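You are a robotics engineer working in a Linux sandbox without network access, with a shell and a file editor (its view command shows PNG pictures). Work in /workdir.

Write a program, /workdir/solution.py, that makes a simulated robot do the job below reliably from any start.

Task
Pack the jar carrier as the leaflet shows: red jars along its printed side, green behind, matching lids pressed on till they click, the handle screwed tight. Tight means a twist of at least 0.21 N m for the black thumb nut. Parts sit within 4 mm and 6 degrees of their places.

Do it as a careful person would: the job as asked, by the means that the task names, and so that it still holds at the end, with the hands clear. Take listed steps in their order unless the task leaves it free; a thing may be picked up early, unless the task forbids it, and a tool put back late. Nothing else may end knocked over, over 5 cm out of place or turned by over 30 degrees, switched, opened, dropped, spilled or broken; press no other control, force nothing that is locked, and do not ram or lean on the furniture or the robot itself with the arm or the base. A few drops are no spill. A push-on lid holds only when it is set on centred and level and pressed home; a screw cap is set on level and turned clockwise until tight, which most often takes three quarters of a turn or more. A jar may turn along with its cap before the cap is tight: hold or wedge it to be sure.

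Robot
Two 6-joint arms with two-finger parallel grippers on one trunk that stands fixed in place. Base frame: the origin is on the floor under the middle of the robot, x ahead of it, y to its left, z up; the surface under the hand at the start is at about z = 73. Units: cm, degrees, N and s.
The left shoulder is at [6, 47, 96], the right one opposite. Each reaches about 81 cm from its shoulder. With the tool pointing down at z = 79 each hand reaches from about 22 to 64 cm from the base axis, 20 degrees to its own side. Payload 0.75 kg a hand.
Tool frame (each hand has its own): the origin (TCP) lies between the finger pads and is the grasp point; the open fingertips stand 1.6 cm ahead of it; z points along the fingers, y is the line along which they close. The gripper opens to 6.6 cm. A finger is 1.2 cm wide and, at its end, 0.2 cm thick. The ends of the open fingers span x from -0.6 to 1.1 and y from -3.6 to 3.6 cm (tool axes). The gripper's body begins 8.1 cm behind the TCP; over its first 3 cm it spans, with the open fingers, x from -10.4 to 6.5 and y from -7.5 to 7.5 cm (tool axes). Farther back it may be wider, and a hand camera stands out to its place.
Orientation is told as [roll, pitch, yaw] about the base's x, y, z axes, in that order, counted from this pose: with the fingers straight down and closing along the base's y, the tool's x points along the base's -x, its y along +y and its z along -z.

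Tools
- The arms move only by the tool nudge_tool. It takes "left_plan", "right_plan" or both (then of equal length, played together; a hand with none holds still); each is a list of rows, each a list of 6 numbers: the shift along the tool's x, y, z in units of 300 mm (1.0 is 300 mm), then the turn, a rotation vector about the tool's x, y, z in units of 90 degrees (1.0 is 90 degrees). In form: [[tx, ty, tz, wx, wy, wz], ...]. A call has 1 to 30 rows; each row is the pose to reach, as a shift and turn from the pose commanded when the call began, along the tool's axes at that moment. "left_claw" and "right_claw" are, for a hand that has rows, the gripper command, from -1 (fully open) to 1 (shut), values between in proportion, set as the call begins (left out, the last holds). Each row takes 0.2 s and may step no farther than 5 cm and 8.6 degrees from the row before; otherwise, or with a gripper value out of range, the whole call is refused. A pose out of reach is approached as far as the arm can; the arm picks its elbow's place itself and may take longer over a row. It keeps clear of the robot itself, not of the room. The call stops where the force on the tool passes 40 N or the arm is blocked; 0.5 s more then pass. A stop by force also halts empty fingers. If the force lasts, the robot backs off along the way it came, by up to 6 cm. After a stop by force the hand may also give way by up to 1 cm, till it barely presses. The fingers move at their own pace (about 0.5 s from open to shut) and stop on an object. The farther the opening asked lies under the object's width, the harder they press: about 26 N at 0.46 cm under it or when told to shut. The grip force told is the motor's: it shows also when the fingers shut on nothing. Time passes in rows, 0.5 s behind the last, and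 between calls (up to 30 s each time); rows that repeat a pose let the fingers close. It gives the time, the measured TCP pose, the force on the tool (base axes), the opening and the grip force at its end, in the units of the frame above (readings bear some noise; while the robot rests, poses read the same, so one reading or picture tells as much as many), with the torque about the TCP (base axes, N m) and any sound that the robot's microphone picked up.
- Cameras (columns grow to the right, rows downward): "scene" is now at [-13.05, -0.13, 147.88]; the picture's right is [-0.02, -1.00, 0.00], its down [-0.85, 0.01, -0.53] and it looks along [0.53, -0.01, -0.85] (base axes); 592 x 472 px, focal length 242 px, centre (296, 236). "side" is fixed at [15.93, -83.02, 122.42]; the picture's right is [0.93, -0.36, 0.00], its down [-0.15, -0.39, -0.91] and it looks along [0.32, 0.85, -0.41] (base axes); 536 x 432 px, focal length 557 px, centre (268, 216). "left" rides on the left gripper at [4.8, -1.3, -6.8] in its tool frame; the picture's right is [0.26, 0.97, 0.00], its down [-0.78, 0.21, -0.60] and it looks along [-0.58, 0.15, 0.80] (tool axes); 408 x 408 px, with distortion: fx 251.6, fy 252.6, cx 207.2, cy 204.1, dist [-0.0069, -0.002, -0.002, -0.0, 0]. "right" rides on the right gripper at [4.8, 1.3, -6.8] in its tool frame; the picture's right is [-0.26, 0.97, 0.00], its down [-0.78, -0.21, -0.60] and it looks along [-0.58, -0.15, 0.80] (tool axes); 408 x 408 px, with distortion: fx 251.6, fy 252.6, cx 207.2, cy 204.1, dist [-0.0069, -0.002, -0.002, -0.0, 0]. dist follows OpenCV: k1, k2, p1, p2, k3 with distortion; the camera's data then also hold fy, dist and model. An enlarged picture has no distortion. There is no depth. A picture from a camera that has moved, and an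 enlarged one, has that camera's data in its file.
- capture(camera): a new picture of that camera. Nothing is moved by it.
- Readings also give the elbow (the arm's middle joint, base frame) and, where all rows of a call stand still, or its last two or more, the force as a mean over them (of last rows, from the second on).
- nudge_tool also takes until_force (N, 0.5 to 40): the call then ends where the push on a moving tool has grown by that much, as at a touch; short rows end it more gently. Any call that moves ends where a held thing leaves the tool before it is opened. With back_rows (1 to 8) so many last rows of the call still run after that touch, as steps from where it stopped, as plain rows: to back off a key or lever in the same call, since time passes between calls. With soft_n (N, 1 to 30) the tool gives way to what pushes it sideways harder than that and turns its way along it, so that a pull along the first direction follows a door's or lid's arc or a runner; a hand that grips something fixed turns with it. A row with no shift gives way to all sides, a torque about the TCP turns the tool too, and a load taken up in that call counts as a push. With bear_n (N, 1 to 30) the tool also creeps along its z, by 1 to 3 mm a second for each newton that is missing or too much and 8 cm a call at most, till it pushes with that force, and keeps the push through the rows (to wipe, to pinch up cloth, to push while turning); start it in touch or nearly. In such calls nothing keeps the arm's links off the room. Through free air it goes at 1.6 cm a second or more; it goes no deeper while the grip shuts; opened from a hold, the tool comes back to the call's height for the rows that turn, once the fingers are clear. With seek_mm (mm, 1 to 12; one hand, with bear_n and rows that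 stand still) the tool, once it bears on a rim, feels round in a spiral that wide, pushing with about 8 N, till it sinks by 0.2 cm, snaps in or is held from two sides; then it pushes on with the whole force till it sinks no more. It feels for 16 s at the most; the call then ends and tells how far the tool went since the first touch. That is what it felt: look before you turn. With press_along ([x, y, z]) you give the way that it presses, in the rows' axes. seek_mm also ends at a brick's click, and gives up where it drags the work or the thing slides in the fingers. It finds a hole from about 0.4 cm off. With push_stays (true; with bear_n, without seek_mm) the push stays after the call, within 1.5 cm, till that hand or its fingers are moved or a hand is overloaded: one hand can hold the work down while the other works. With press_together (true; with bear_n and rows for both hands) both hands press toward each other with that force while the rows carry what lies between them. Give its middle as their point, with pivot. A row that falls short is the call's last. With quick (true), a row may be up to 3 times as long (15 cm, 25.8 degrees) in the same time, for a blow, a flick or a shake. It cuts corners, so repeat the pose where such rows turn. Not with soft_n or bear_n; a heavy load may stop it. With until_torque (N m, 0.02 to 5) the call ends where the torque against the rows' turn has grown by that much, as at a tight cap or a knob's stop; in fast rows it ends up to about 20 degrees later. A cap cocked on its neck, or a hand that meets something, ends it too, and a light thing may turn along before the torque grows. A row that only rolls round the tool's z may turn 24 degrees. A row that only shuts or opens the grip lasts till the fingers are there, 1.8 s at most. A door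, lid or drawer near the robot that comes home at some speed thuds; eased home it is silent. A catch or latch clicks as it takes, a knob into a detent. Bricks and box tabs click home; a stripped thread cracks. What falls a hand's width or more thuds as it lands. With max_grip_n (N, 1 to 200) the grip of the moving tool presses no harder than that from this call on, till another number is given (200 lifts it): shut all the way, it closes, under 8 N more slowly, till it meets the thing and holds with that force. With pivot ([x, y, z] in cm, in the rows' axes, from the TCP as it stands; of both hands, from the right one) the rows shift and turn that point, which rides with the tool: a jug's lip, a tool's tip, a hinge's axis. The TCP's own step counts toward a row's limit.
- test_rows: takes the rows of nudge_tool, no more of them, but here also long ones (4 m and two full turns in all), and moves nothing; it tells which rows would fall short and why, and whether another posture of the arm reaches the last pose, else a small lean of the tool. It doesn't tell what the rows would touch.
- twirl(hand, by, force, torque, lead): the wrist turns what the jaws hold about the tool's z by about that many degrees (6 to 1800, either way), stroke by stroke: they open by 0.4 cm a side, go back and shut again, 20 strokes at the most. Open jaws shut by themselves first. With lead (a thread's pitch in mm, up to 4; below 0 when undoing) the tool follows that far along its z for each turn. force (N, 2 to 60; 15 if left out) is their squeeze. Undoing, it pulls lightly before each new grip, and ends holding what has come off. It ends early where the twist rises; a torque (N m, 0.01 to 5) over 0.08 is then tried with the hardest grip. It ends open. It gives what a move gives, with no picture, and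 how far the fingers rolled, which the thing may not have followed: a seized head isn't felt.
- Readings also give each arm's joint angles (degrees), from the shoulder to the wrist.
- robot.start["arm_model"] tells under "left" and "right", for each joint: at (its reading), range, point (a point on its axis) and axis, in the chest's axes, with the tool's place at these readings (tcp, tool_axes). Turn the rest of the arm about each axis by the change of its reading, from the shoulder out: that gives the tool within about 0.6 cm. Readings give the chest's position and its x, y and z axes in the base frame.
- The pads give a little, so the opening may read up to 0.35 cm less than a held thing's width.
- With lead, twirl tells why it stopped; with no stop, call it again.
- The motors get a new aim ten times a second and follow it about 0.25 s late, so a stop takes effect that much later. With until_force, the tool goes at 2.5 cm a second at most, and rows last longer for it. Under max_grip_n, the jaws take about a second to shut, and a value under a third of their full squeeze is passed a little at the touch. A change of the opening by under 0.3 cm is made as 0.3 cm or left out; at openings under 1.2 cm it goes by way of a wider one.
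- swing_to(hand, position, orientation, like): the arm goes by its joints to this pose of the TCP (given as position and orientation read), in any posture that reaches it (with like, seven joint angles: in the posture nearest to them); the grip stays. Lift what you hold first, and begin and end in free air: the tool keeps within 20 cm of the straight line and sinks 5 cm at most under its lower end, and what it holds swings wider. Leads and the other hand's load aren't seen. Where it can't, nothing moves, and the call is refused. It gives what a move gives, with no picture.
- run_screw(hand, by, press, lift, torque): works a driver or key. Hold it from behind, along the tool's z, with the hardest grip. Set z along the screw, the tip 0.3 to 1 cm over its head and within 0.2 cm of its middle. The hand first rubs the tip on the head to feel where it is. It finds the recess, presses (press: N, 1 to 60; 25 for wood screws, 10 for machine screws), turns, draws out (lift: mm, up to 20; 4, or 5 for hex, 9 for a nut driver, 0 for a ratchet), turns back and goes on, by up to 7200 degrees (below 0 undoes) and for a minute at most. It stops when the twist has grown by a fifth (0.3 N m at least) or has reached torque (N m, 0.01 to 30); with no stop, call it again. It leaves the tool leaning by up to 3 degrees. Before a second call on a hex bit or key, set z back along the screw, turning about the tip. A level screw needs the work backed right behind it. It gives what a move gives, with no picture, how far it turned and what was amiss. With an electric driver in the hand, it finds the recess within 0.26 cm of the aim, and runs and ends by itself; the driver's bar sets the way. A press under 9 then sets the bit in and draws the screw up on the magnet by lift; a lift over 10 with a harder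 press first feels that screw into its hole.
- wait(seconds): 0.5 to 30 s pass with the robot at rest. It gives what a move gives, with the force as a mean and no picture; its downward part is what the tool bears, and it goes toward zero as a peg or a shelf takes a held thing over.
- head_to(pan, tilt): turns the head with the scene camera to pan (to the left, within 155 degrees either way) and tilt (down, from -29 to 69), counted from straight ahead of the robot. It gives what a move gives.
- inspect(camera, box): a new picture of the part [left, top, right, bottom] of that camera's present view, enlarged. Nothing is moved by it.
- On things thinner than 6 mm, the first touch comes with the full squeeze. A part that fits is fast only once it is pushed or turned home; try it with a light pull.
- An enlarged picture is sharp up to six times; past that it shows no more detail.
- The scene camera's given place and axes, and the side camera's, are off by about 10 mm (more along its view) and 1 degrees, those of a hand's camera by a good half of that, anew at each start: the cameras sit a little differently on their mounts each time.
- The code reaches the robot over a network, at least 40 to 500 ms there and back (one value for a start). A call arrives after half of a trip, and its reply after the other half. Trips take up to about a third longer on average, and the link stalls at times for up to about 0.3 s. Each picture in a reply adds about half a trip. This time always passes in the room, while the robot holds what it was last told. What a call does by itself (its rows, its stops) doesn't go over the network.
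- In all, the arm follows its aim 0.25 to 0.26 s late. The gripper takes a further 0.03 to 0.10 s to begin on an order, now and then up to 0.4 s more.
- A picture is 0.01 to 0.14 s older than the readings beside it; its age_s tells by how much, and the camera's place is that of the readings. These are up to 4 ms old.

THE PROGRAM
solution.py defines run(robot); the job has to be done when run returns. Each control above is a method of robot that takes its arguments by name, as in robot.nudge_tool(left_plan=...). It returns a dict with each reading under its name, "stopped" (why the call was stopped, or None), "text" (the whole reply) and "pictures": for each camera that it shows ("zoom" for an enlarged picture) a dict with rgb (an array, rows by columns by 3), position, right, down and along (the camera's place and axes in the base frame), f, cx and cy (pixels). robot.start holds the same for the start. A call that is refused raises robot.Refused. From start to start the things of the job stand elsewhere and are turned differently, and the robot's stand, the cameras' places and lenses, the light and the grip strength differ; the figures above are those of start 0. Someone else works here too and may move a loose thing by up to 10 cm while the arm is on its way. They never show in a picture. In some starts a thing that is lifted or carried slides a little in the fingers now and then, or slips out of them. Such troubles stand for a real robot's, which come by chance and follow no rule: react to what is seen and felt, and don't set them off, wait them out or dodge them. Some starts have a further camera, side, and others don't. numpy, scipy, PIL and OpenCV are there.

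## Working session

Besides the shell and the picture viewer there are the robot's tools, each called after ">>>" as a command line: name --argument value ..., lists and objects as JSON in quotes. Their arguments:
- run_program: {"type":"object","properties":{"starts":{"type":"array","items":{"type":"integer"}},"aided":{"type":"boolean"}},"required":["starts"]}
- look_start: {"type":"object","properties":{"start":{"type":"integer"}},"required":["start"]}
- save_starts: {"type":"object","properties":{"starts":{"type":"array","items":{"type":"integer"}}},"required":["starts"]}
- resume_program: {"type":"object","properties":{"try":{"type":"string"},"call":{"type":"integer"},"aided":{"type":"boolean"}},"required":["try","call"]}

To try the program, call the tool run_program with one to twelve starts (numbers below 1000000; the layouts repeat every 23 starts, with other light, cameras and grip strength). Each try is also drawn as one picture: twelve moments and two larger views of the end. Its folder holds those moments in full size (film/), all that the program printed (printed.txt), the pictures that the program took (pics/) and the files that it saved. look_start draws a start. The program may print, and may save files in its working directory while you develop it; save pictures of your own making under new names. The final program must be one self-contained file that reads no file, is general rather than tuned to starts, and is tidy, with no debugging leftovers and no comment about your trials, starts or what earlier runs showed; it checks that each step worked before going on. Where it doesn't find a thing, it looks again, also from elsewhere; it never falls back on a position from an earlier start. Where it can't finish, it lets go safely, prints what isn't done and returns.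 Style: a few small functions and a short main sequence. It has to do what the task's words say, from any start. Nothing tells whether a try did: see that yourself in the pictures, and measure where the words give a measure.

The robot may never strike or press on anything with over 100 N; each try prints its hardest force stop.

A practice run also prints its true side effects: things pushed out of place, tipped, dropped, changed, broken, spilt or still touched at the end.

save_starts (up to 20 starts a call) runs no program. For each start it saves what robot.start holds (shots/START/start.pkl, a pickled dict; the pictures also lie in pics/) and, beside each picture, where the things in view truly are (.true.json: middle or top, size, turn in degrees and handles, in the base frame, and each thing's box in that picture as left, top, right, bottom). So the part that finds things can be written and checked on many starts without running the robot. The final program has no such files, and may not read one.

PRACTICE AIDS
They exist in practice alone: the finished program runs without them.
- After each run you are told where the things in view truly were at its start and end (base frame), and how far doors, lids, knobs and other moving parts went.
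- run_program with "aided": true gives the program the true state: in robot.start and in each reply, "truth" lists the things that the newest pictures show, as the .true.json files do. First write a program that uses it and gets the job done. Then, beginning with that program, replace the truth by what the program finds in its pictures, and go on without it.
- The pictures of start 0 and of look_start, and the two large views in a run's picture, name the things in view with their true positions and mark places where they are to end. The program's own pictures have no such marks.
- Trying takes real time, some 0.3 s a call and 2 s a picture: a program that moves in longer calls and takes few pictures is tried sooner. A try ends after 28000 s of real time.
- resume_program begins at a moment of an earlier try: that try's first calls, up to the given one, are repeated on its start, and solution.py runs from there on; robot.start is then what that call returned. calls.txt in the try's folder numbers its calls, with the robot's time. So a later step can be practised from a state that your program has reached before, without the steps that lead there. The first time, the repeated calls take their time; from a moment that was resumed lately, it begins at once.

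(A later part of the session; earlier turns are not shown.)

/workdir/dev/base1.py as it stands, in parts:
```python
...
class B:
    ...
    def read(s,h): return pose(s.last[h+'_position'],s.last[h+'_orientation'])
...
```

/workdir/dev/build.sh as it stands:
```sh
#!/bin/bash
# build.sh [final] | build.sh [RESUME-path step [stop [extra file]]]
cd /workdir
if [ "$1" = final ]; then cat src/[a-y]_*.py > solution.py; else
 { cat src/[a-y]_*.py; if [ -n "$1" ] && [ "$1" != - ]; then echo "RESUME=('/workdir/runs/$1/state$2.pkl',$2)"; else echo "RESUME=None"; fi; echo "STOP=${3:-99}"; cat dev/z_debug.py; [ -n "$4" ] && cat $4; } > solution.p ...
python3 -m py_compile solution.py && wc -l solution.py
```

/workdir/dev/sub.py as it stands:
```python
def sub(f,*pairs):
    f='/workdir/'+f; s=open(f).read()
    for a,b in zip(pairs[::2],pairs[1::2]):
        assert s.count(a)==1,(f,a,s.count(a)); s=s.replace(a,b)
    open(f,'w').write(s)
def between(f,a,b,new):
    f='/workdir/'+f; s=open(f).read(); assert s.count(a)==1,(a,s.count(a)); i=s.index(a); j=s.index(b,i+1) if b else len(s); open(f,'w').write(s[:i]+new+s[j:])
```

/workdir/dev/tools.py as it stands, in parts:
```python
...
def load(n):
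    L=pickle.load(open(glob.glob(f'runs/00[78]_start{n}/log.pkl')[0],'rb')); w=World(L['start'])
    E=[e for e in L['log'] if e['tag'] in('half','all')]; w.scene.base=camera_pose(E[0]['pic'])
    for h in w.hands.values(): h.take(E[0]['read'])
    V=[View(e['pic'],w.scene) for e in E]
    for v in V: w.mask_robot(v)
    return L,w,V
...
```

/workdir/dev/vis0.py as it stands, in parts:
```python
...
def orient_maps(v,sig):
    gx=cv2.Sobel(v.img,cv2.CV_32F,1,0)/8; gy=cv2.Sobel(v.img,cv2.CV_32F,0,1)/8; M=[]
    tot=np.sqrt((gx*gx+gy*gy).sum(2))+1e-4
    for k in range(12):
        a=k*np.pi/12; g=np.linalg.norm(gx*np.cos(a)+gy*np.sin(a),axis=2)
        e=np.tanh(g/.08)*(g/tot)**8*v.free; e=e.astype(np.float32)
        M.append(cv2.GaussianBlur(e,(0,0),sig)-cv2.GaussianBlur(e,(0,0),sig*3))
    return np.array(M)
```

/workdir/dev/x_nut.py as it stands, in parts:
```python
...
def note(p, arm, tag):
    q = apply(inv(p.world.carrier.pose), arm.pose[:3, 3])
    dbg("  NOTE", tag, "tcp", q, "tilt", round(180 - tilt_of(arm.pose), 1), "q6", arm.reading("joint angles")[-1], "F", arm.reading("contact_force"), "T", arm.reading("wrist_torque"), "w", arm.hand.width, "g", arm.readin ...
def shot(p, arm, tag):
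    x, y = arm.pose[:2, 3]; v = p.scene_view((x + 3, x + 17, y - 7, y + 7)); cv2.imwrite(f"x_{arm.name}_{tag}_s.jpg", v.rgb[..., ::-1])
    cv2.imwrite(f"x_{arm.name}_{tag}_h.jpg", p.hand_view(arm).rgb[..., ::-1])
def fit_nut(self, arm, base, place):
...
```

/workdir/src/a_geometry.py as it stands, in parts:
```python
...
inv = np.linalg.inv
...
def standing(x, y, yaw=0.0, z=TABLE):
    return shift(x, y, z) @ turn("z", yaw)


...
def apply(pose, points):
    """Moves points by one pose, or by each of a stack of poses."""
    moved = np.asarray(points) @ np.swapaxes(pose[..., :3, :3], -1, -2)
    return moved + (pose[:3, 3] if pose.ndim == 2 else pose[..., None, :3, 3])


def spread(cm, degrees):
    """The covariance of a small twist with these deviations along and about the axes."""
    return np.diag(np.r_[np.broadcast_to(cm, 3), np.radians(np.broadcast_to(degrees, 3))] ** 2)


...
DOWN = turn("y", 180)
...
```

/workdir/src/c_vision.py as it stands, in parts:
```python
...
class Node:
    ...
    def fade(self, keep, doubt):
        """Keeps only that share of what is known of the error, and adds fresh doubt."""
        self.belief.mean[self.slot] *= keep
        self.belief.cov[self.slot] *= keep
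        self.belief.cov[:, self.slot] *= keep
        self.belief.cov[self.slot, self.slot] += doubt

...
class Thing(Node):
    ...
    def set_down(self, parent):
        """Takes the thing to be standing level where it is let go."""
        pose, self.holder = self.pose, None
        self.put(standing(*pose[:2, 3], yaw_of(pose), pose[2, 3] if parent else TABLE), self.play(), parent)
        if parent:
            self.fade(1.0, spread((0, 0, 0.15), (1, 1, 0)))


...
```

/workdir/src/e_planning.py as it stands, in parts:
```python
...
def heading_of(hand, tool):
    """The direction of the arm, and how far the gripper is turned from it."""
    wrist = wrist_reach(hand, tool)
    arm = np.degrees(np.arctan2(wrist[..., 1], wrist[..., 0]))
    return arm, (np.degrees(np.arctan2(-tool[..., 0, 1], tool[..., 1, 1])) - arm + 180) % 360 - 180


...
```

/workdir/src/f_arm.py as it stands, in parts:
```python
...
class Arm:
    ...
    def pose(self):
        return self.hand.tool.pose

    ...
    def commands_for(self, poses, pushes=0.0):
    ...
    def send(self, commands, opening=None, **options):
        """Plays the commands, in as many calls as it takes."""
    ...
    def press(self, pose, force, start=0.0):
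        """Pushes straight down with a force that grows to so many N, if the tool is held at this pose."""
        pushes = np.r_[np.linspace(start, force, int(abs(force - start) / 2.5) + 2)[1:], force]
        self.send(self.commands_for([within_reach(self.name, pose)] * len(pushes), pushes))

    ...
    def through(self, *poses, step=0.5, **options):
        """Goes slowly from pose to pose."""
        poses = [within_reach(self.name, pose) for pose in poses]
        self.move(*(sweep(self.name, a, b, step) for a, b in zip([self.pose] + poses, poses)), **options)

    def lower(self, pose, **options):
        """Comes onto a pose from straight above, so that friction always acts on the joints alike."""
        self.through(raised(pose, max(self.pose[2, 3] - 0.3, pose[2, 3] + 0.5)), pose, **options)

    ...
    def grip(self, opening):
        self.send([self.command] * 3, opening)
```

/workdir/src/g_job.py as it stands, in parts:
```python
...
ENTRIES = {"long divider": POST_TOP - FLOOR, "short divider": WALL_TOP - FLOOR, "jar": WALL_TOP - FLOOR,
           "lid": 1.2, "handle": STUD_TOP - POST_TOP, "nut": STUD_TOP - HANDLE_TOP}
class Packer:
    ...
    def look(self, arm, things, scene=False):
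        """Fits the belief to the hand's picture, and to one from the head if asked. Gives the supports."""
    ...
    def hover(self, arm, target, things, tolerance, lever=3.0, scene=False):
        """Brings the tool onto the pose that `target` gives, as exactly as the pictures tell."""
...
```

>>> resume_program --try "015_start10" --call 421

```text
start 10: the program ran to its end; ended at 850 s after 71 calls; force stops 0; side effects: pc nut1 is still touched; picture: runs/016_start10/film.png
truly, at the start (base frame, cm): jar carrier middle [54.3, -1.5, 80.5], turned -91.0 degrees; long divider middle [45.0, -28.3, 75.4], turned -91.0 degrees; short divider middle [38.0, -28.1, 75.4], turned -91.0 degrees; short divider middle [41.5, -28.2, 75.4], turned -91.0 degrees; smooth paste jar middle [40.0, 3.4, 76.4], turned -57.0 degrees; smooth paste jar middle [50.4, 16.6, 76.4], turned 114.0 degrees; smooth paste jar middle [60.5, 14.6, 76.4], turned -95.0 degrees; crunchy paste jar middle [39.9, 23.9, 76.4], turned -95.0 degrees; crunchy paste jar middle [50.4, 25.7, 76.4], turned -91.0 degrees; crunchy paste jar middle [63.1, 25.2, 76.4], turned 177.0 degrees; carrier handle middle [53.0, 31.5, 73.8], turned 0.0 degrees; red jar lid middle [55.5, -17.5, 73.7], turned -91.0 degrees; red jar lid middle [51.9, -27.2, 73.7], turned -92.0 degrees; red jar lid middle [51.9, -35.7, 73.7], turned -100.0 degrees; green jar lid middle [62.5, -18.3, 73.7], turned -90.0 degrees; green jar lid middle [60.6, -26.9, 73.7], turned -88.0 degrees
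truly, at the end (base frame, cm): jar carrier middle [41.4, -1.3, 80.5], turned -93.0 degrees; long divider middle [41.3, -1.3, 75.6], turned -93.0 degrees; short divider middle [41.5, 1.9, 75.6], turned 177.0 degrees; short divider middle [41.2, -4.7, 75.6], turned 177.0 degrees; smooth paste jar middle [38.3, 5.4, 77.2], turned 31.0 degrees; smooth paste jar middle [38.2, -1.2, 77.2], turned 97.0 degrees; smooth paste jar middle [37.9, -7.8, 77.2], turned -112.0 degrees; crunchy paste jar middle [45.1, 5.2, 77.2], turned -82.0 degrees; crunchy paste jar middle [44.8, -1.3, 77.2], turned -139.0 degrees; crunchy paste jar middle [44.4, -8.2, 77.2], turned 114.0 degrees; carrier handle middle [41.4, -1.3, 85.6], turned -93.0 degrees; red jar lid middle [38.2, -1.2, 80.3], turned -78.0 degrees; red jar lid middle [37.9, -7.8, 80.3], turned -154.0 degrees; red jar lid middle [38.3, 5.4, 80.3], turned 16.0 degrees; green jar lid middle [44.8, -1.3, 80.3], turned -78.0 degrees; green jar lid middle [44.4, -8.2, 80.3], turned -46.0 degrees
SystemError: done
calls 492 sim 849.6 real 201
```

```bash
cd /workdir; grep -E "NOTE|TEXT|PRINT" runs/016_start10/log.txt | cut -c1-250
```

```text
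 437  752.9   NOTE hover tcp [ 0.07 10.59 17.75] tilt 0.1 q6 -50.2 F [0.0, 0.4, 2.1] T [0.04, 0.03, -0.02] w 2.89 g 30.0
 438  757.0   NOTE lowered tcp [ 0.01 10.46 16.15] tilt 0.0 q6 -50.1 F [-0.7, 1.6, 10.4] T [0.11, 0.23, -0.04] w 2.89 g 29.9
 439  758.3   NOTE pressed tcp [-0.01 10.46 16.16] tilt 0.0 q6 -50.1 F [4.3, -3.8, 2.8] T [0.02, 0.06, 0.0] w 2.89 g 30.4
 440  759.4   NOTE pressed tcp [-0.01 10.46 16.16] tilt 0.0 q6 -50.1 F [3.3, -3.2, 2.8] T [-0.01, 0.12, -0.02] w 2.89 g 29.8
 443  763.5   NOTE turned 0 tcp [-0.1  10.48 16.16] tilt 0.1 q6 -99.8 F [0.8, -0.8, -1.6] T [-0.19, -0.09, 0.08] w 2.89 g 29.8
 444  766.2   NOTE turned 0 tcp [-0.17 10.55 16.11] tilt 0.0 q6 -149.9 F [0.2, -1.2, -5.3] T [-0.1, -0.14, 0.04] w 2.89 g 29.7
 446  769.0   NOTE open tcp [-0.07 10.53 16.03] tilt 0.2 q6 -150.1 F [-4.1, 2.9, -0.9] T [-0.04, -0.04, 0.03] w 3.88 g 0.0
 449  774.9   NOTE back tcp [ 0.02 10.59 15.94] tilt 0.2 q6 -50.1 F [1.2, -0.3, 1.6] T [0.05, 0.05, 0.07] w 3.88 g 0.1
 453  780.7   NOTE turned 1 tcp [-0.   10.65 15.89] tilt 0.2 q6 -100.2 F [3.6, -3.0, 0.1] T [0.2, 0.01, 0.05] w 2.74 g 30.0
 454  783.4   NOTE turned 1 tcp [ 0.03 10.56 15.86] tilt 0.2 q6 -149.9 F [4.2, -4.6, -1.3] T [0.08, -0.03, 0.08] w 2.74 g 29.9
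 456  786.2   NOTE open tcp [-0.15 10.52 15.95] tilt 0.2 q6 -150.5 F [0.6, -1.3, -1.3] T [0.04, 0.0, 0.06] w 3.91 g 0.0
 459  792.0   NOTE back tcp [ 0.26 10.58 15.83] tilt 0.1 q6 -50.1 F [-0.7, 1.0, 1.2] T [-0.04, -0.02, -0.02] w 3.91 g 0.1
 463  799.1   NOTE turned 2 tcp [ 0.05 10.61 15.76] tilt 0.3 q6 -99.5 F [3.5, -3.2, 2.4] T [0.12, 0.22, 0.08] w 2.7 g 30.1
 464  801.8   NOTE turned 2 tcp [ 0.03 10.64 15.73] tilt 0.2 q6 -149.5 F [4.8, -3.6, 1.3] T [0.22, 0.05, 0.05] w 2.7 g 29.4
 466  804.8   NOTE open tcp [ 0.11 10.49 15.69] tilt 0.4 q6 -149.7 F [-0.5, 1.1, -0.3] T [0.01, -0.01, 0.05] w 3.88 g 0.0
 469  810.6   NOTE back tcp [-0.07 10.5  15.63] tilt 0.2 q6 -49.5 F [-1.0, 1.5, 0.5] T [-0.05, -0.03, 0.01] w 3.88 g 0.0
 473  816.9   NOTE turned 3 tcp [-0.17 10.55 15.59] tilt 0.5 q6 -99.8 F [0.7, -4.0, 2.8] T [0.04, -0.02, 0.06] w 2.81 g 30.3
 474  819.6   NOTE turned 3 tcp [-0.16 10.61 15.55] tilt 0.3 q6 -150.0 F [1.3, -2.9, 1.8] T [0.02, 0.03, 0.1] w 2.77 g 30.3
 476  822.4   NOTE open tcp [ 0.1  10.65 15.55] tilt 0.2 q6 -150.2 F [-2.4, 2.5, -0.5] T [-0.03, -0.06, 0.07] w 3.88 g 0.0
 479  828.2   NOTE back tcp [ 0.08 10.55 15.58] tilt 0.1 q6 -50.0 F [0.7, -1.0, 1.9] T [0.03, 0.0, -0.04] w 3.88 g 0.1
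 483  834.9   NOTE turned 4 tcp [-0.03 10.56 15.52] tilt 0.0 q6 -99.6 F [2.3, -3.1, -1.3] T [-0.05, -0.03, 0.11] w 2.89 g 30.0
 484  837.6   NOTE turned 4 tcp [-0.04 10.57 15.48] tilt 0.2 q6 -149.9 F [3.1, -3.5, 1.3] T [0.07, 0.03, 0.06] w 2.89 g 29.7
 486  840.4   NOTE open tcp [ 0.05 10.4  15.5 ] tilt 0.2 q6 -150.0 F [1.1, -0.8, 0.4] T [0.08, 0.0, 0.02] w 3.88 g 0.0
 489  846.2   NOTE back tcp [ 0.01 10.61 15.48] tilt 0.4 q6 -49.7 F [0.4, 0.7, 1.9] T [0.03, 0.03, 0.03] w 3.88 g 0.1
 492  849.6 PRINT SystemError: done
 492  849.6 PRINT calls 492 sim 849.6 real 201
```

```bash
cd /workdir; python3 - <<'E'
exec(open('dev/sub.py').read())
between('dev/x_nut.py','def fit_nut(self','Packer.fit_nut =','''def fit_nut(self, arm, base, place):
    def target(height, angle):
        x, y, z = (base.pose @ place)[:3, 3]
        return standing(x, y, heading_of(arm.name, arm.pose)[0] + angle, z + height + 2.15) @ DOWN
    a = heading_of(arm.name, arm.pose)[1]
    self.hover(arm, lambda: target(ENTRIES["nut"] + 0.6, a), [arm.load, base], 0.12, scene=True)
    arm.through(target(0.45, a), step=0.25, free=False); note(self, arm, "lowered")
    h = lambda: apply(inv(base.pose @ place), arm.pose[:3, 3])[2] - 2.15
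    arm.press(target(h(), a), 4); note(self, arm, "pressed")
    arm.load.set_down(base); arm.load = None; level = h(); total = 0
    for stroke in range(6):
        angles = np.arange(a - 6, -155, -6.0)
        try:
            arm.send(arm.commands_for([target(level - (a - x) * 0.25 / 360, x) for x in angles], 3), until_torque=0.15)
        except Trouble as t:
            b = heading_of(arm.name, arm.pose)[1]; total += a - b
            note(self, arm, f"stopped {total:.0f}"); shot(self, arm, "b")
            for k in range(1, 22):
                arm.send(arm.commands_for([target(h(), b - 1.5 * k)] * 3)); note(self, arm, f"fine {1.5 * k} true {b - heading_of(arm.name, arm.pose)[1]:.2f}")
            shot(self, arm, "c")
            raise SystemError("done")
        total += a - angles[-1]; note(self, arm, f"turned {total:.0f}"); level = h()
        arm.press(target(level, angles[-1]), 0, 3); arm.grip(3.9); a = 155
        arm.through(target(level + 0.3, a), step=3); arm.lower(target(level, a)); note(self, arm, "back")
        arm.grip(0); note(self, arm, "gripped")
    raise SystemError("done")
''')
E
dev/build.sh - 0 99 dev/x_nut.py; python3 dev/smoke.py 9 | tail -2;  dev/build.sh 015_start10 16 99 dev/x_nut.py
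```

```text
2012 solution.py
SystemError: done
calls 394 sim 388.0 real 39
2012 solution.py
```

>>> resume_program --try "015_start10" --call 421

```text
start 10: the program ran to its end; ended at 931 s after 68 calls; force stops 0; side effects: pc nut1 is still touched; picture: runs/017_start10/film.png
truly, at the start (base frame, cm): jar carrier middle [54.3, -1.5, 80.5], turned -91.0 degrees; long divider middle [45.0, -28.3, 75.4], turned -91.0 degrees; short divider middle [38.0, -28.1, 75.4], turned -91.0 degrees; short divider middle [41.5, -28.2, 75.4], turned -91.0 degrees; smooth paste jar middle [40.0, 3.4, 76.4], turned -57.0 degrees; smooth paste jar middle [50.4, 16.6, 76.4], turned 114.0 degrees; smooth paste jar middle [60.5, 14.6, 76.4], turned -95.0 degrees; crunchy paste jar middle [39.9, 23.9, 76.4], turned -95.0 degrees; crunchy paste jar middle [50.4, 25.7, 76.4], turned -91.0 degrees; crunchy paste jar middle [63.1, 25.2, 76.4], turned 177.0 degrees; carrier handle middle [53.0, 31.5, 73.8], turned 0.0 degrees; red jar lid middle [55.5, -17.5, 73.7], turned -91.0 degrees; red jar lid middle [51.9, -27.2, 73.7], turned -92.0 degrees; red jar lid middle [51.9, -35.7, 73.7], turned -100.0 degrees; green jar lid middle [62.5, -18.3, 73.7], turned -90.0 degrees; green jar lid middle [60.6, -26.9, 73.7], turned -88.0 degrees
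truly, at the end (base frame, cm): jar carrier middle [41.5, -1.3, 80.5], turned -93.0 degrees; long divider middle [41.5, -1.4, 75.6], turned -93.0 degrees; short divider middle [41.6, 1.9, 75.6], turned 177.0 degrees; short divider middle [41.3, -4.7, 75.6], turned 177.0 degrees; smooth paste jar middle [38.5, 5.4, 77.2], turned 31.0 degrees; smooth paste jar middle [38.3, -1.2, 77.2], turned 96.0 degrees; smooth paste jar middle [38.0, -7.8, 77.2], turned -112.0 degrees; crunchy paste jar middle [45.2, 5.1, 77.2], turned -83.0 degrees; crunchy paste jar middle [44.9, -1.4, 77.2], turned -139.0 degrees; crunchy paste jar middle [44.5, -8.2, 77.2], turned 113.0 degrees; carrier handle middle [41.6, -1.3, 85.6], turned -93.0 degrees; red jar lid middle [38.3, -1.2, 80.3], turned -79.0 degrees; red jar lid middle [38.0, -7.8, 80.3], turned -155.0 degrees; red jar lid middle [38.5, 5.4, 80.3], turned 16.0 degrees; green jar lid middle [44.9, -1.4, 80.3], turned -78.0 degrees; green jar lid middle [44.5, -8.2, 80.3], turned -47.0 degrees
SystemError: done
calls 489 sim 931.2 real 300
```

```bash
cd /workdir; grep -E "NOTE|TEXT|PRINT" runs/017_start10/log.txt | cut -c1-200
```

```text
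 441  760.5   NOTE lowered tcp [-0.03 10.44 16.28] tilt 0.1 q6 -50.1 F [-0.8, 0.7, 7.7] T [0.05, 0.1, -0.02] w 2.89 g 30.1
 442  761.8   NOTE pressed tcp [-0.04 10.44 16.28] tilt 0.2 q6 -50.1 F [4.1, -4.7, 1.0] T [-0.03, 0.03, 0.08] w 2.89 g 29.7
 443  766.1   NOTE turned 108 tcp [-0.13 10.58 16.24] tilt 0.2 q6 -158.3 F [-0.3, -1.3, 3.3] T [0.11, 0.03, 0.08] w 2.89 g 29.7
 448  781.6   NOTE back tcp [ 0.05 10.46 16.33] tilt 0.2 q6 151.6 F [0.5, -0.3, 1.3] T [0.07, 0.05, -0.02] w 3.88 g 0.1
 449  783.1   NOTE gripped tcp [ 0.05 10.47 16.31] tilt 0.2 q6 151.6 F [0.9, -0.6, 4.8] T [0.0, 0.06, -0.03] w 2.89 g 30.2
 451  795.6   NOTE turned 414 tcp [-0.   10.53 16.19] tilt 0.3 q6 -154.4 F [2.6, -2.4, 2.3] T [-0.07, 0.14, 0.06] w 2.89 g 29.9
 456  811.0   NOTE back tcp [ 0.05 10.4  16.32] tilt 0.2 q6 151.5 F [0.8, -0.2, 1.0] T [0.03, 0.04, -0.03] w 3.88 g 0.0
 457  812.5   NOTE gripped tcp [ 0.02 10.38 16.29] tilt 0.3 q6 151.5 F [0.3, -1.9, 5.2] T [0.07, 0.0, -0.01] w 2.81 g 29.9
 459  825.4   NOTE turned 720 tcp [ 0.27 10.52 16.16] tilt 0.6 q6 -154.5 F [4.7, -6.0, 0.1] T [0.19, -0.02, 0.08] w 2.7 g 29.7
 464  841.3   NOTE back tcp [-0.2  10.67 16.04] tilt 0.2 q6 151.5 F [-0.3, -0.1, 0.8] T [0.04, 0.04, -0.02] w 3.88 g 0.1
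 465  842.8   NOTE gripped tcp [-0.2  10.68 15.99] tilt 0.3 q6 151.6 F [-1.5, -0.4, 1.5] T [-0.05, 0.04, 0.04] w 2.74 g 30.0
 467  854.6   NOTE turned 1026 tcp [-0.1  10.68 15.91] tilt 0.7 q6 -154.4 F [2.5, -1.8, 0.5] T [0.22, -0.16, 0.06] w 2.7 g 30.2
 472  870.0   NOTE back tcp [ 0.03 10.47 15.93] tilt 0.3 q6 151.1 F [0.5, -0.6, 1.7] T [0.06, 0.03, -0.05] w 3.88 g 0.0
 473  871.5   NOTE gripped tcp [ 0.01 10.47 15.91] tilt 0.4 q6 151.2 F [-0.9, -1.3, 3.7] T [0.03, -0.08, -0.02] w 2.77 g 29.9
 475  885.2   NOTE turned 1332 tcp [ 0.22 10.65 15.77] tilt 0.4 q6 -154.6 F [3.8, -3.2, -2.0] T [0.13, -0.16, 0.07] w 2.74 g 30.4
 480  900.7   NOTE back tcp [ 0.07 10.57 15.77] tilt 0.3 q6 151.7 F [0.2, 0.1, 0.5] T [-0.01, 0.04, -0.01] w 3.95 g 0.1
 481  902.4   NOTE gripped tcp [ 0.05 10.58 15.71] tilt 0.1 q6 151.7 F [-0.8, -0.1, 3.5] T [-0.05, 0.0, 0.04] w 2.89 g 29.5
 483  914.1   NOTE turned 1638 tcp [ 0.17 10.64 15.61] tilt 0.2 q6 -154.2 F [4.1, -2.6, 2.2] T [0.26, -0.1, 0.08] w 2.89 g 30.4
 488  929.7   NOTE back tcp [ 0.08 10.47 15.68] tilt 0.1 q6 151.7 F [-0.4, 0.1, 1.2] T [0.01, 0.01, -0.1] w 3.88 g 0.0
 489  931.2   NOTE gripped tcp [ 0.1  10.49 15.64] tilt 0.1 q6 151.7 F [-0.6, 0.5, 2.8] T [-0.03, -0.1, 0.0] w 2.89 g 30.6
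 489  931.2 PRINT SystemError: done
 489  931.2 PRINT calls 489 sim 931.2 real 300
```

```bash
cd /workdir; python3 - <<'E'
exec(open('dev/sub.py').read())
sub('dev/x_nut.py','range(6):\n        angles','range(12):\n        angles','arm.load.set_down(base); arm.load = None; level','nut = arm.load; arm.load.set_down(base); arm.load = None; level',
'note(self, arm, "back")\n','nut.fade(1.0, spread((0,0,0.15),0)); self.look(arm, [nut, base], scene=True); note(self, arm, f"back nut {apply(inv(base.pose), nut.pose[:3, 3])}")\n','; note(self, arm, "gripped")','')
E
dev/build.sh - 0 99 dev/x_nut.py; python3 dev/smoke.py 9 | tail -2;  dev/build.sh 015_start10 16 99 dev/x_nut.py
```

```text
2012 solution.py
SystemError: done
calls 442 sim 436.0 real 38
2012 solution.py
```

>>> resume_program --try "015_start10" --call 421

```text
start 10: the program ran to its end; ended at 1013 s after 114 calls; force stops 0; side effects: pc nut1 is still touched; picture: runs/018_start10/film.png
truly, at the start (base frame, cm): jar carrier middle [54.3, -1.5, 80.5], turned -91.0 degrees; long divider middle [45.0, -28.3, 75.4], turned -91.0 degrees; short divider middle [38.0, -28.1, 75.4], turned -91.0 degrees; short divider middle [41.5, -28.2, 75.4], turned -91.0 degrees; smooth paste jar middle [40.0, 3.4, 76.4], turned -57.0 degrees; smooth paste jar middle [50.4, 16.6, 76.4], turned 114.0 degrees; smooth paste jar middle [60.5, 14.6, 76.4], turned -95.0 degrees; crunchy paste jar middle [39.9, 23.9, 76.4], turned -95.0 degrees; crunchy paste jar middle [50.4, 25.7, 76.4], turned -91.0 degrees; crunchy paste jar middle [63.1, 25.2, 76.4], turned 177.0 degrees; carrier handle middle [53.0, 31.5, 73.8], turned 0.0 degrees; red jar lid middle [55.5, -17.5, 73.7], turned -91.0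 degrees; red jar lid middle [51.9, -27.2, 73.7], turned -92.0 degrees; red jar lid middle [51.9, -35.7, 73.7], turned -100.0 degrees; green jar lid middle [62.5, -18.3, 73.7], turned -90.0 degrees; green jar lid middle [60.6, -26.9, 73.7], turned -88.0 degrees
truly, at the end (base frame, cm): jar carrier middle [41.4, -1.3, 80.5], turned -93.0 degrees; long divider middle [41.4, -1.3, 75.6], turned -93.0 degrees; short divider middle [41.6, 1.9, 75.6], turned 176.0 degrees; short divider middle [41.2, -4.7, 75.6], turned 177.0 degrees; smooth paste jar middle [38.5, 5.4, 77.2], turned 30.0 degrees; smooth paste jar middle [38.2, -1.2, 77.2], turned 96.0 degrees; smooth paste jar middle [37.9, -7.8, 77.2], turned -112.0 degrees; crunchy paste jar middle [45.2, 5.1, 77.2], turned -82.0 degrees; crunchy paste jar middle [44.9, -1.4, 77.2], turned -139.0 degrees; crunchy paste jar middle [44.4, -8.2, 77.2], turned 113.0 degrees; carrier handle middle [41.5, -1.3, 85.6], turned -93.0 degrees; red jar lid middle [38.2, -1.2, 80.3], turned -79.0 degrees; red jar lid middle [37.9, -7.8, 80.3], turned -155.0 degrees; red jar lid middle [38.5, 5.4, 80.3], turned 16.0 degrees; green jar lid middle [44.9, -1.4, 80.3], turned -78.0 degrees; green jar lid middle [44.4, -8.2, 80.3], turned -47.0 degrees
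SystemError: done
calls 535 sim 1012.6 real 425
```

```bash
cd /workdir; grep -E "NOTE|TEXT|PRINT" runs/018_start10/log.txt | cut -c1-200
```

```text
 438  757.5   NOTE lowered tcp [ 0.01 10.42 16.2 ] tilt 0.3 q6 -50.1 F [0.3, 0.3, 7.9] T [0.09, 0.07, -0.04] w 2.7 g 30.0
 439  758.8   NOTE pressed tcp [ 0.   10.43 16.21] tilt 0.1 q6 -50.2 F [3.6, -4.0, 2.0] T [0.22, 0.02, 0.07] w 2.7 g 29.2
 440  763.1   NOTE turned 108 tcp [-0.1  10.58 16.12] tilt 0.2 q6 -158.1 F [-0.8, 0.1, 2.1] T [0.19, -0.02, 0.08] w 2.7 g 29.8
 447  778.7   NOTE back nut [ 0.   10.5  14.11] tcp [ 0.06 10.31 16.2 ] tilt 0.2 q6 151.7 F [-1.3, 1.0, 0.8] T [-0.04, 0.0, -0.03] w 3.88 g 0.1
 450  795.4   NOTE turned 414 tcp [ 0.04 10.55 16.02] tilt 0.3 q6 -154.4 F [3.5, -3.1, 4.2] T [0.25, -0.03, 0.05] w 2.7 g 30.0
 457  811.0   NOTE back nut [ 0.01 10.49 14.02] tcp [ 0.11 10.44 15.99] tilt 0.1 q6 151.1 F [-0.1, 0.4, 1.5] T [-0.01, 0.01, 0.02] w 3.88 g 0.1
 460  827.3   NOTE turned 720 tcp [ 0.09 10.56 15.82] tilt 0.3 q6 -154.0 F [3.9, -3.6, 3.0] T [-0.06, 0.1, 0.06] w 2.74 g 29.9
 467  843.0   NOTE back nut [ 0.01 10.51 13.91] tcp [ 0.16 10.39 15.85] tilt 0.2 q6 151.7 F [-0.4, -1.1, 2.7] T [0.05, 0.05, 0.01] w 3.95 g 0.0
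 470  859.4   NOTE turned 1026 tcp [ 0.15 10.56 15.68] tilt 0.3 q6 -154.3 F [5.9, -4.5, 2.2] T [0.07, 0.12, 0.09] w 2.85 g 30.0
 477  874.9   NOTE back nut [ 0.03 10.5  13.81] tcp [-0.02 10.39 15.63] tilt 0.1 q6 151.4 F [-0.8, 1.2, 0.8] T [-0.05, -0.03, -0.07] w 3.88 g 0.1
 480  892.3   NOTE turned 1332 tcp [-0.01 10.56 15.49] tilt 0.2 q6 -154.0 F [1.0, -1.6, -1.5] T [-0.04, -0.11, 0.04] w 2.89 g 30.3
 487  907.9   NOTE back nut [ 0.03 10.5  13.71] tcp [ 0.19 10.41 15.55] tilt 0.2 q6 151.7 F [0.2, 0.3, 0.9] T [-0.03, 0.04, -0.04] w 3.88 g 0.1
 490  924.2   NOTE turned 1638 tcp [ 0.25 10.53 15.32] tilt 0.5 q6 -154.2 F [6.1, -3.0, -1.9] T [-0.09, -0.14, 0.07] w 2.7 g 29.7
 497  939.8   NOTE back nut [ 0.04 10.5  13.71] tcp [ 0.18 10.36 15.47] tilt 0.1 q6 151.7 F [0.5, -0.7, 0.8] T [0.01, 0.08, 0.0] w 3.88 g 0.0
 500  956.8   NOTE turned 1944 tcp [ 0.17 10.58 15.27] tilt 0.3 q6 -154.0 F [3.4, -3.2, 3.4] T [0.05, 0.08, 0.11] w 2.7 g 29.9
 507  972.4   NOTE back nut [ 0.06 10.5  13.49] tcp [ 0.07 10.34 15.23] tilt 0.2 q6 151.4 F [0.2, 0.8, 0.6] T [0.01, 0.01, 0.05] w 3.88 g 0.1
 510  984.6    TEXT nudge_tool stopped in row 8 (left hand): the torque grew by the amount asked; the commanded pose is now the measured one
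 510  984.6   NOTE stopped 2166 tcp [ 0.02 10.77 15.07] tilt 0.5 q6 -70.9 F [-0.8, 1.3, -1.5] T [-0.04, -0.01, -0.03] w 2.74 g 29.8
 513  986.5   NOTE fine 1.5 true 0.32 tcp [ 0.03 10.77 15.07] tilt 0.4 q6 -71.2 F [2.6, -1.9, 2.3] T [0.17, 0.07, 0.24] w 2.74 g 30.3
 514  987.8   NOTE fine 3.0 true 1.91 tcp [ 0.1  10.75 15.09] tilt 0.1 q6 -72.8 F [2.4, -0.1, -2.4] T [0.14, 0.18, 0.28] w 2.74 g 29.7
 515  989.1   NOTE fine 4.5 true 3.13 tcp [ 0.12 10.75 15.08] tilt 0.1 q6 -74.0 F [-6.1, 6.5, 3.2] T [-0.03, 0.06, 0.34] w 2.74 g 29.7
 516  990.4   NOTE fine 6.0 true 4.30 tcp [ 0.13 10.75 15.08] tilt 0.2 q6 -75.2 F [-2.7, 2.9, 4.9] T [0.07, 0.14, 0.33] w 2.74 g 29.6
 517  991.7   NOTE fine 7.5 true 6.01 tcp [ 0.15 10.75 15.08] tilt 0.2 q6 -76.8 F [-2.3, 3.0, 4.4] T [0.05, 0.1, 0.4] w 2.74 g 30.2
 518  993.0   NOTE fine 9.0 true 7.31 tcp [ 0.15 10.74 15.08] tilt 0.2 q6 -78.2 F [-2.1, 3.8, 2.3] T [0.02, -0.06, 0.41] w 2.74 g 30.2
 519  994.3   NOTE fine 10.5 true 8.92 tcp [ 0.16 10.74 15.08] tilt 0.2 q6 -79.8 F [-1.8, 3.2, 4.2] T [-0.09, -0.12, 0.41] w 2.74 g 30.2
 520  995.6   NOTE fine 12.0 true 10.27 tcp [ 0.16 10.74 15.06] tilt 0.2 q6 -81.1 F [-1.2, 1.5, 4.5] T [0.2, 0.17, 0.42] w 2.74 g 30.3
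 521  996.9   NOTE fine 13.5 true 11.77 tcp [ 0.17 10.74 15.06] tilt 0.1 q6 -82.6 F [3.6, -2.6, 1.1] T [0.07, 0.09, 0.42] w 2.74 g 30.5
 522  998.2   NOTE fine 15.0 true 13.26 tcp [ 0.19 10.76 15.06] tilt 0.1 q6 -84.2 F [3.9, -3.1, 1.4] T [0.09, 0.11, 0.42] w 2.74 g 30.0
 523  999.5   NOTE fine 16.5 true 15.03 tcp [ 0.2  10.79 15.07] tilt 0.1 q6 -85.9 F [3.8, -2.1, -2.5] T [0.19, 0.08, 0.4] w 2.77 g 30.2
 524 1000.8   NOTE fine 18.0 true 16.29 tcp [ 0.25 10.81 15.09] tilt 0.0 q6 -87.1 F [-3.4, 5.4, 1.8] T [-0.03, -0.11, 0.4] w 2.77 g 29.8
 525 1002.1   NOTE fine 19.5 true 17.93 tcp [ 0.28 10.82 15.1 ] tilt 0.2 q6 -88.8 F [-3.1, 4.4, 0.5] T [-0.03, -0.12, 0.39] w 2.77 g 29.5
 526 1003.5   NOTE fine 21.0 true 19.26 tcp [ 0.3  10.84 15.1 ] tilt 0.2 q6 -90.1 F [3.1, -1.7, -0.9] T [0.03, 0.08, 0.4] w 2.77 g 29.9
 527 1004.8   NOTE fine 22.5 true 20.54 tcp [ 0.31 10.85 15.09] tilt 0.1 q6 -91.4 F [3.6, -2.2, -2.2] T [-0.2, -0.09, 0.38] w 2.77 g 30.4
 528 1006.0   NOTE fine 24.0 true 22.28 tcp [ 0.33 10.87 15.09] tilt 0.2 q6 -93.1 F [5.0, -3.7, -1.8] T [0.15, 0.07, 0.39] w 2.81 g 29.9
 529 1007.4   NOTE fine 25.5 true 23.91 tcp [ 0.35 10.89 15.09] tilt 0.2 q6 -94.7 F [5.6, -3.4, -2.1] T [0.19, 0.05, 0.39] w 2.81 g 30.0
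 530 1008.6   NOTE fine 27.0 true 25.84 tcp [ 0.36 10.92 15.07] tilt 0.1 q6 -96.7 F [2.6, -0.6, -2.9] T [0.09, 0.0, 0.16] w 2.77 g 29.8
 531 1010.0   NOTE fine 28.5 true 26.97 tcp [ 0.37 10.94 15.07] tilt 0.1 q6 -97.8 F [3.4, -1.1, -3.9] T [0.04, 0.0, 0.27] w 2.77 g 30.4
 532 1011.3   NOTE fine 30.0 true 28.99 tcp [ 0.38 10.95 15.07] tilt 0.1 q6 -99.8 F [3.3, -1.0, -3.4] T [0.05, -0.03, 0.12] w 2.74 g 29.3
 533 1012.6   NOTE fine 31.5 true 30.40 tcp [ 0.39 10.96 15.09] tilt 0.1 q6 -101.2 F [3.4, -1.3, -3.7] T [0.07, -0.05, 0.2] w 2.74 g 29.9
 535 1012.6 PRINT SystemError: done
 535 1012.6 PRINT calls 535 sim 1012.6 real 425
```

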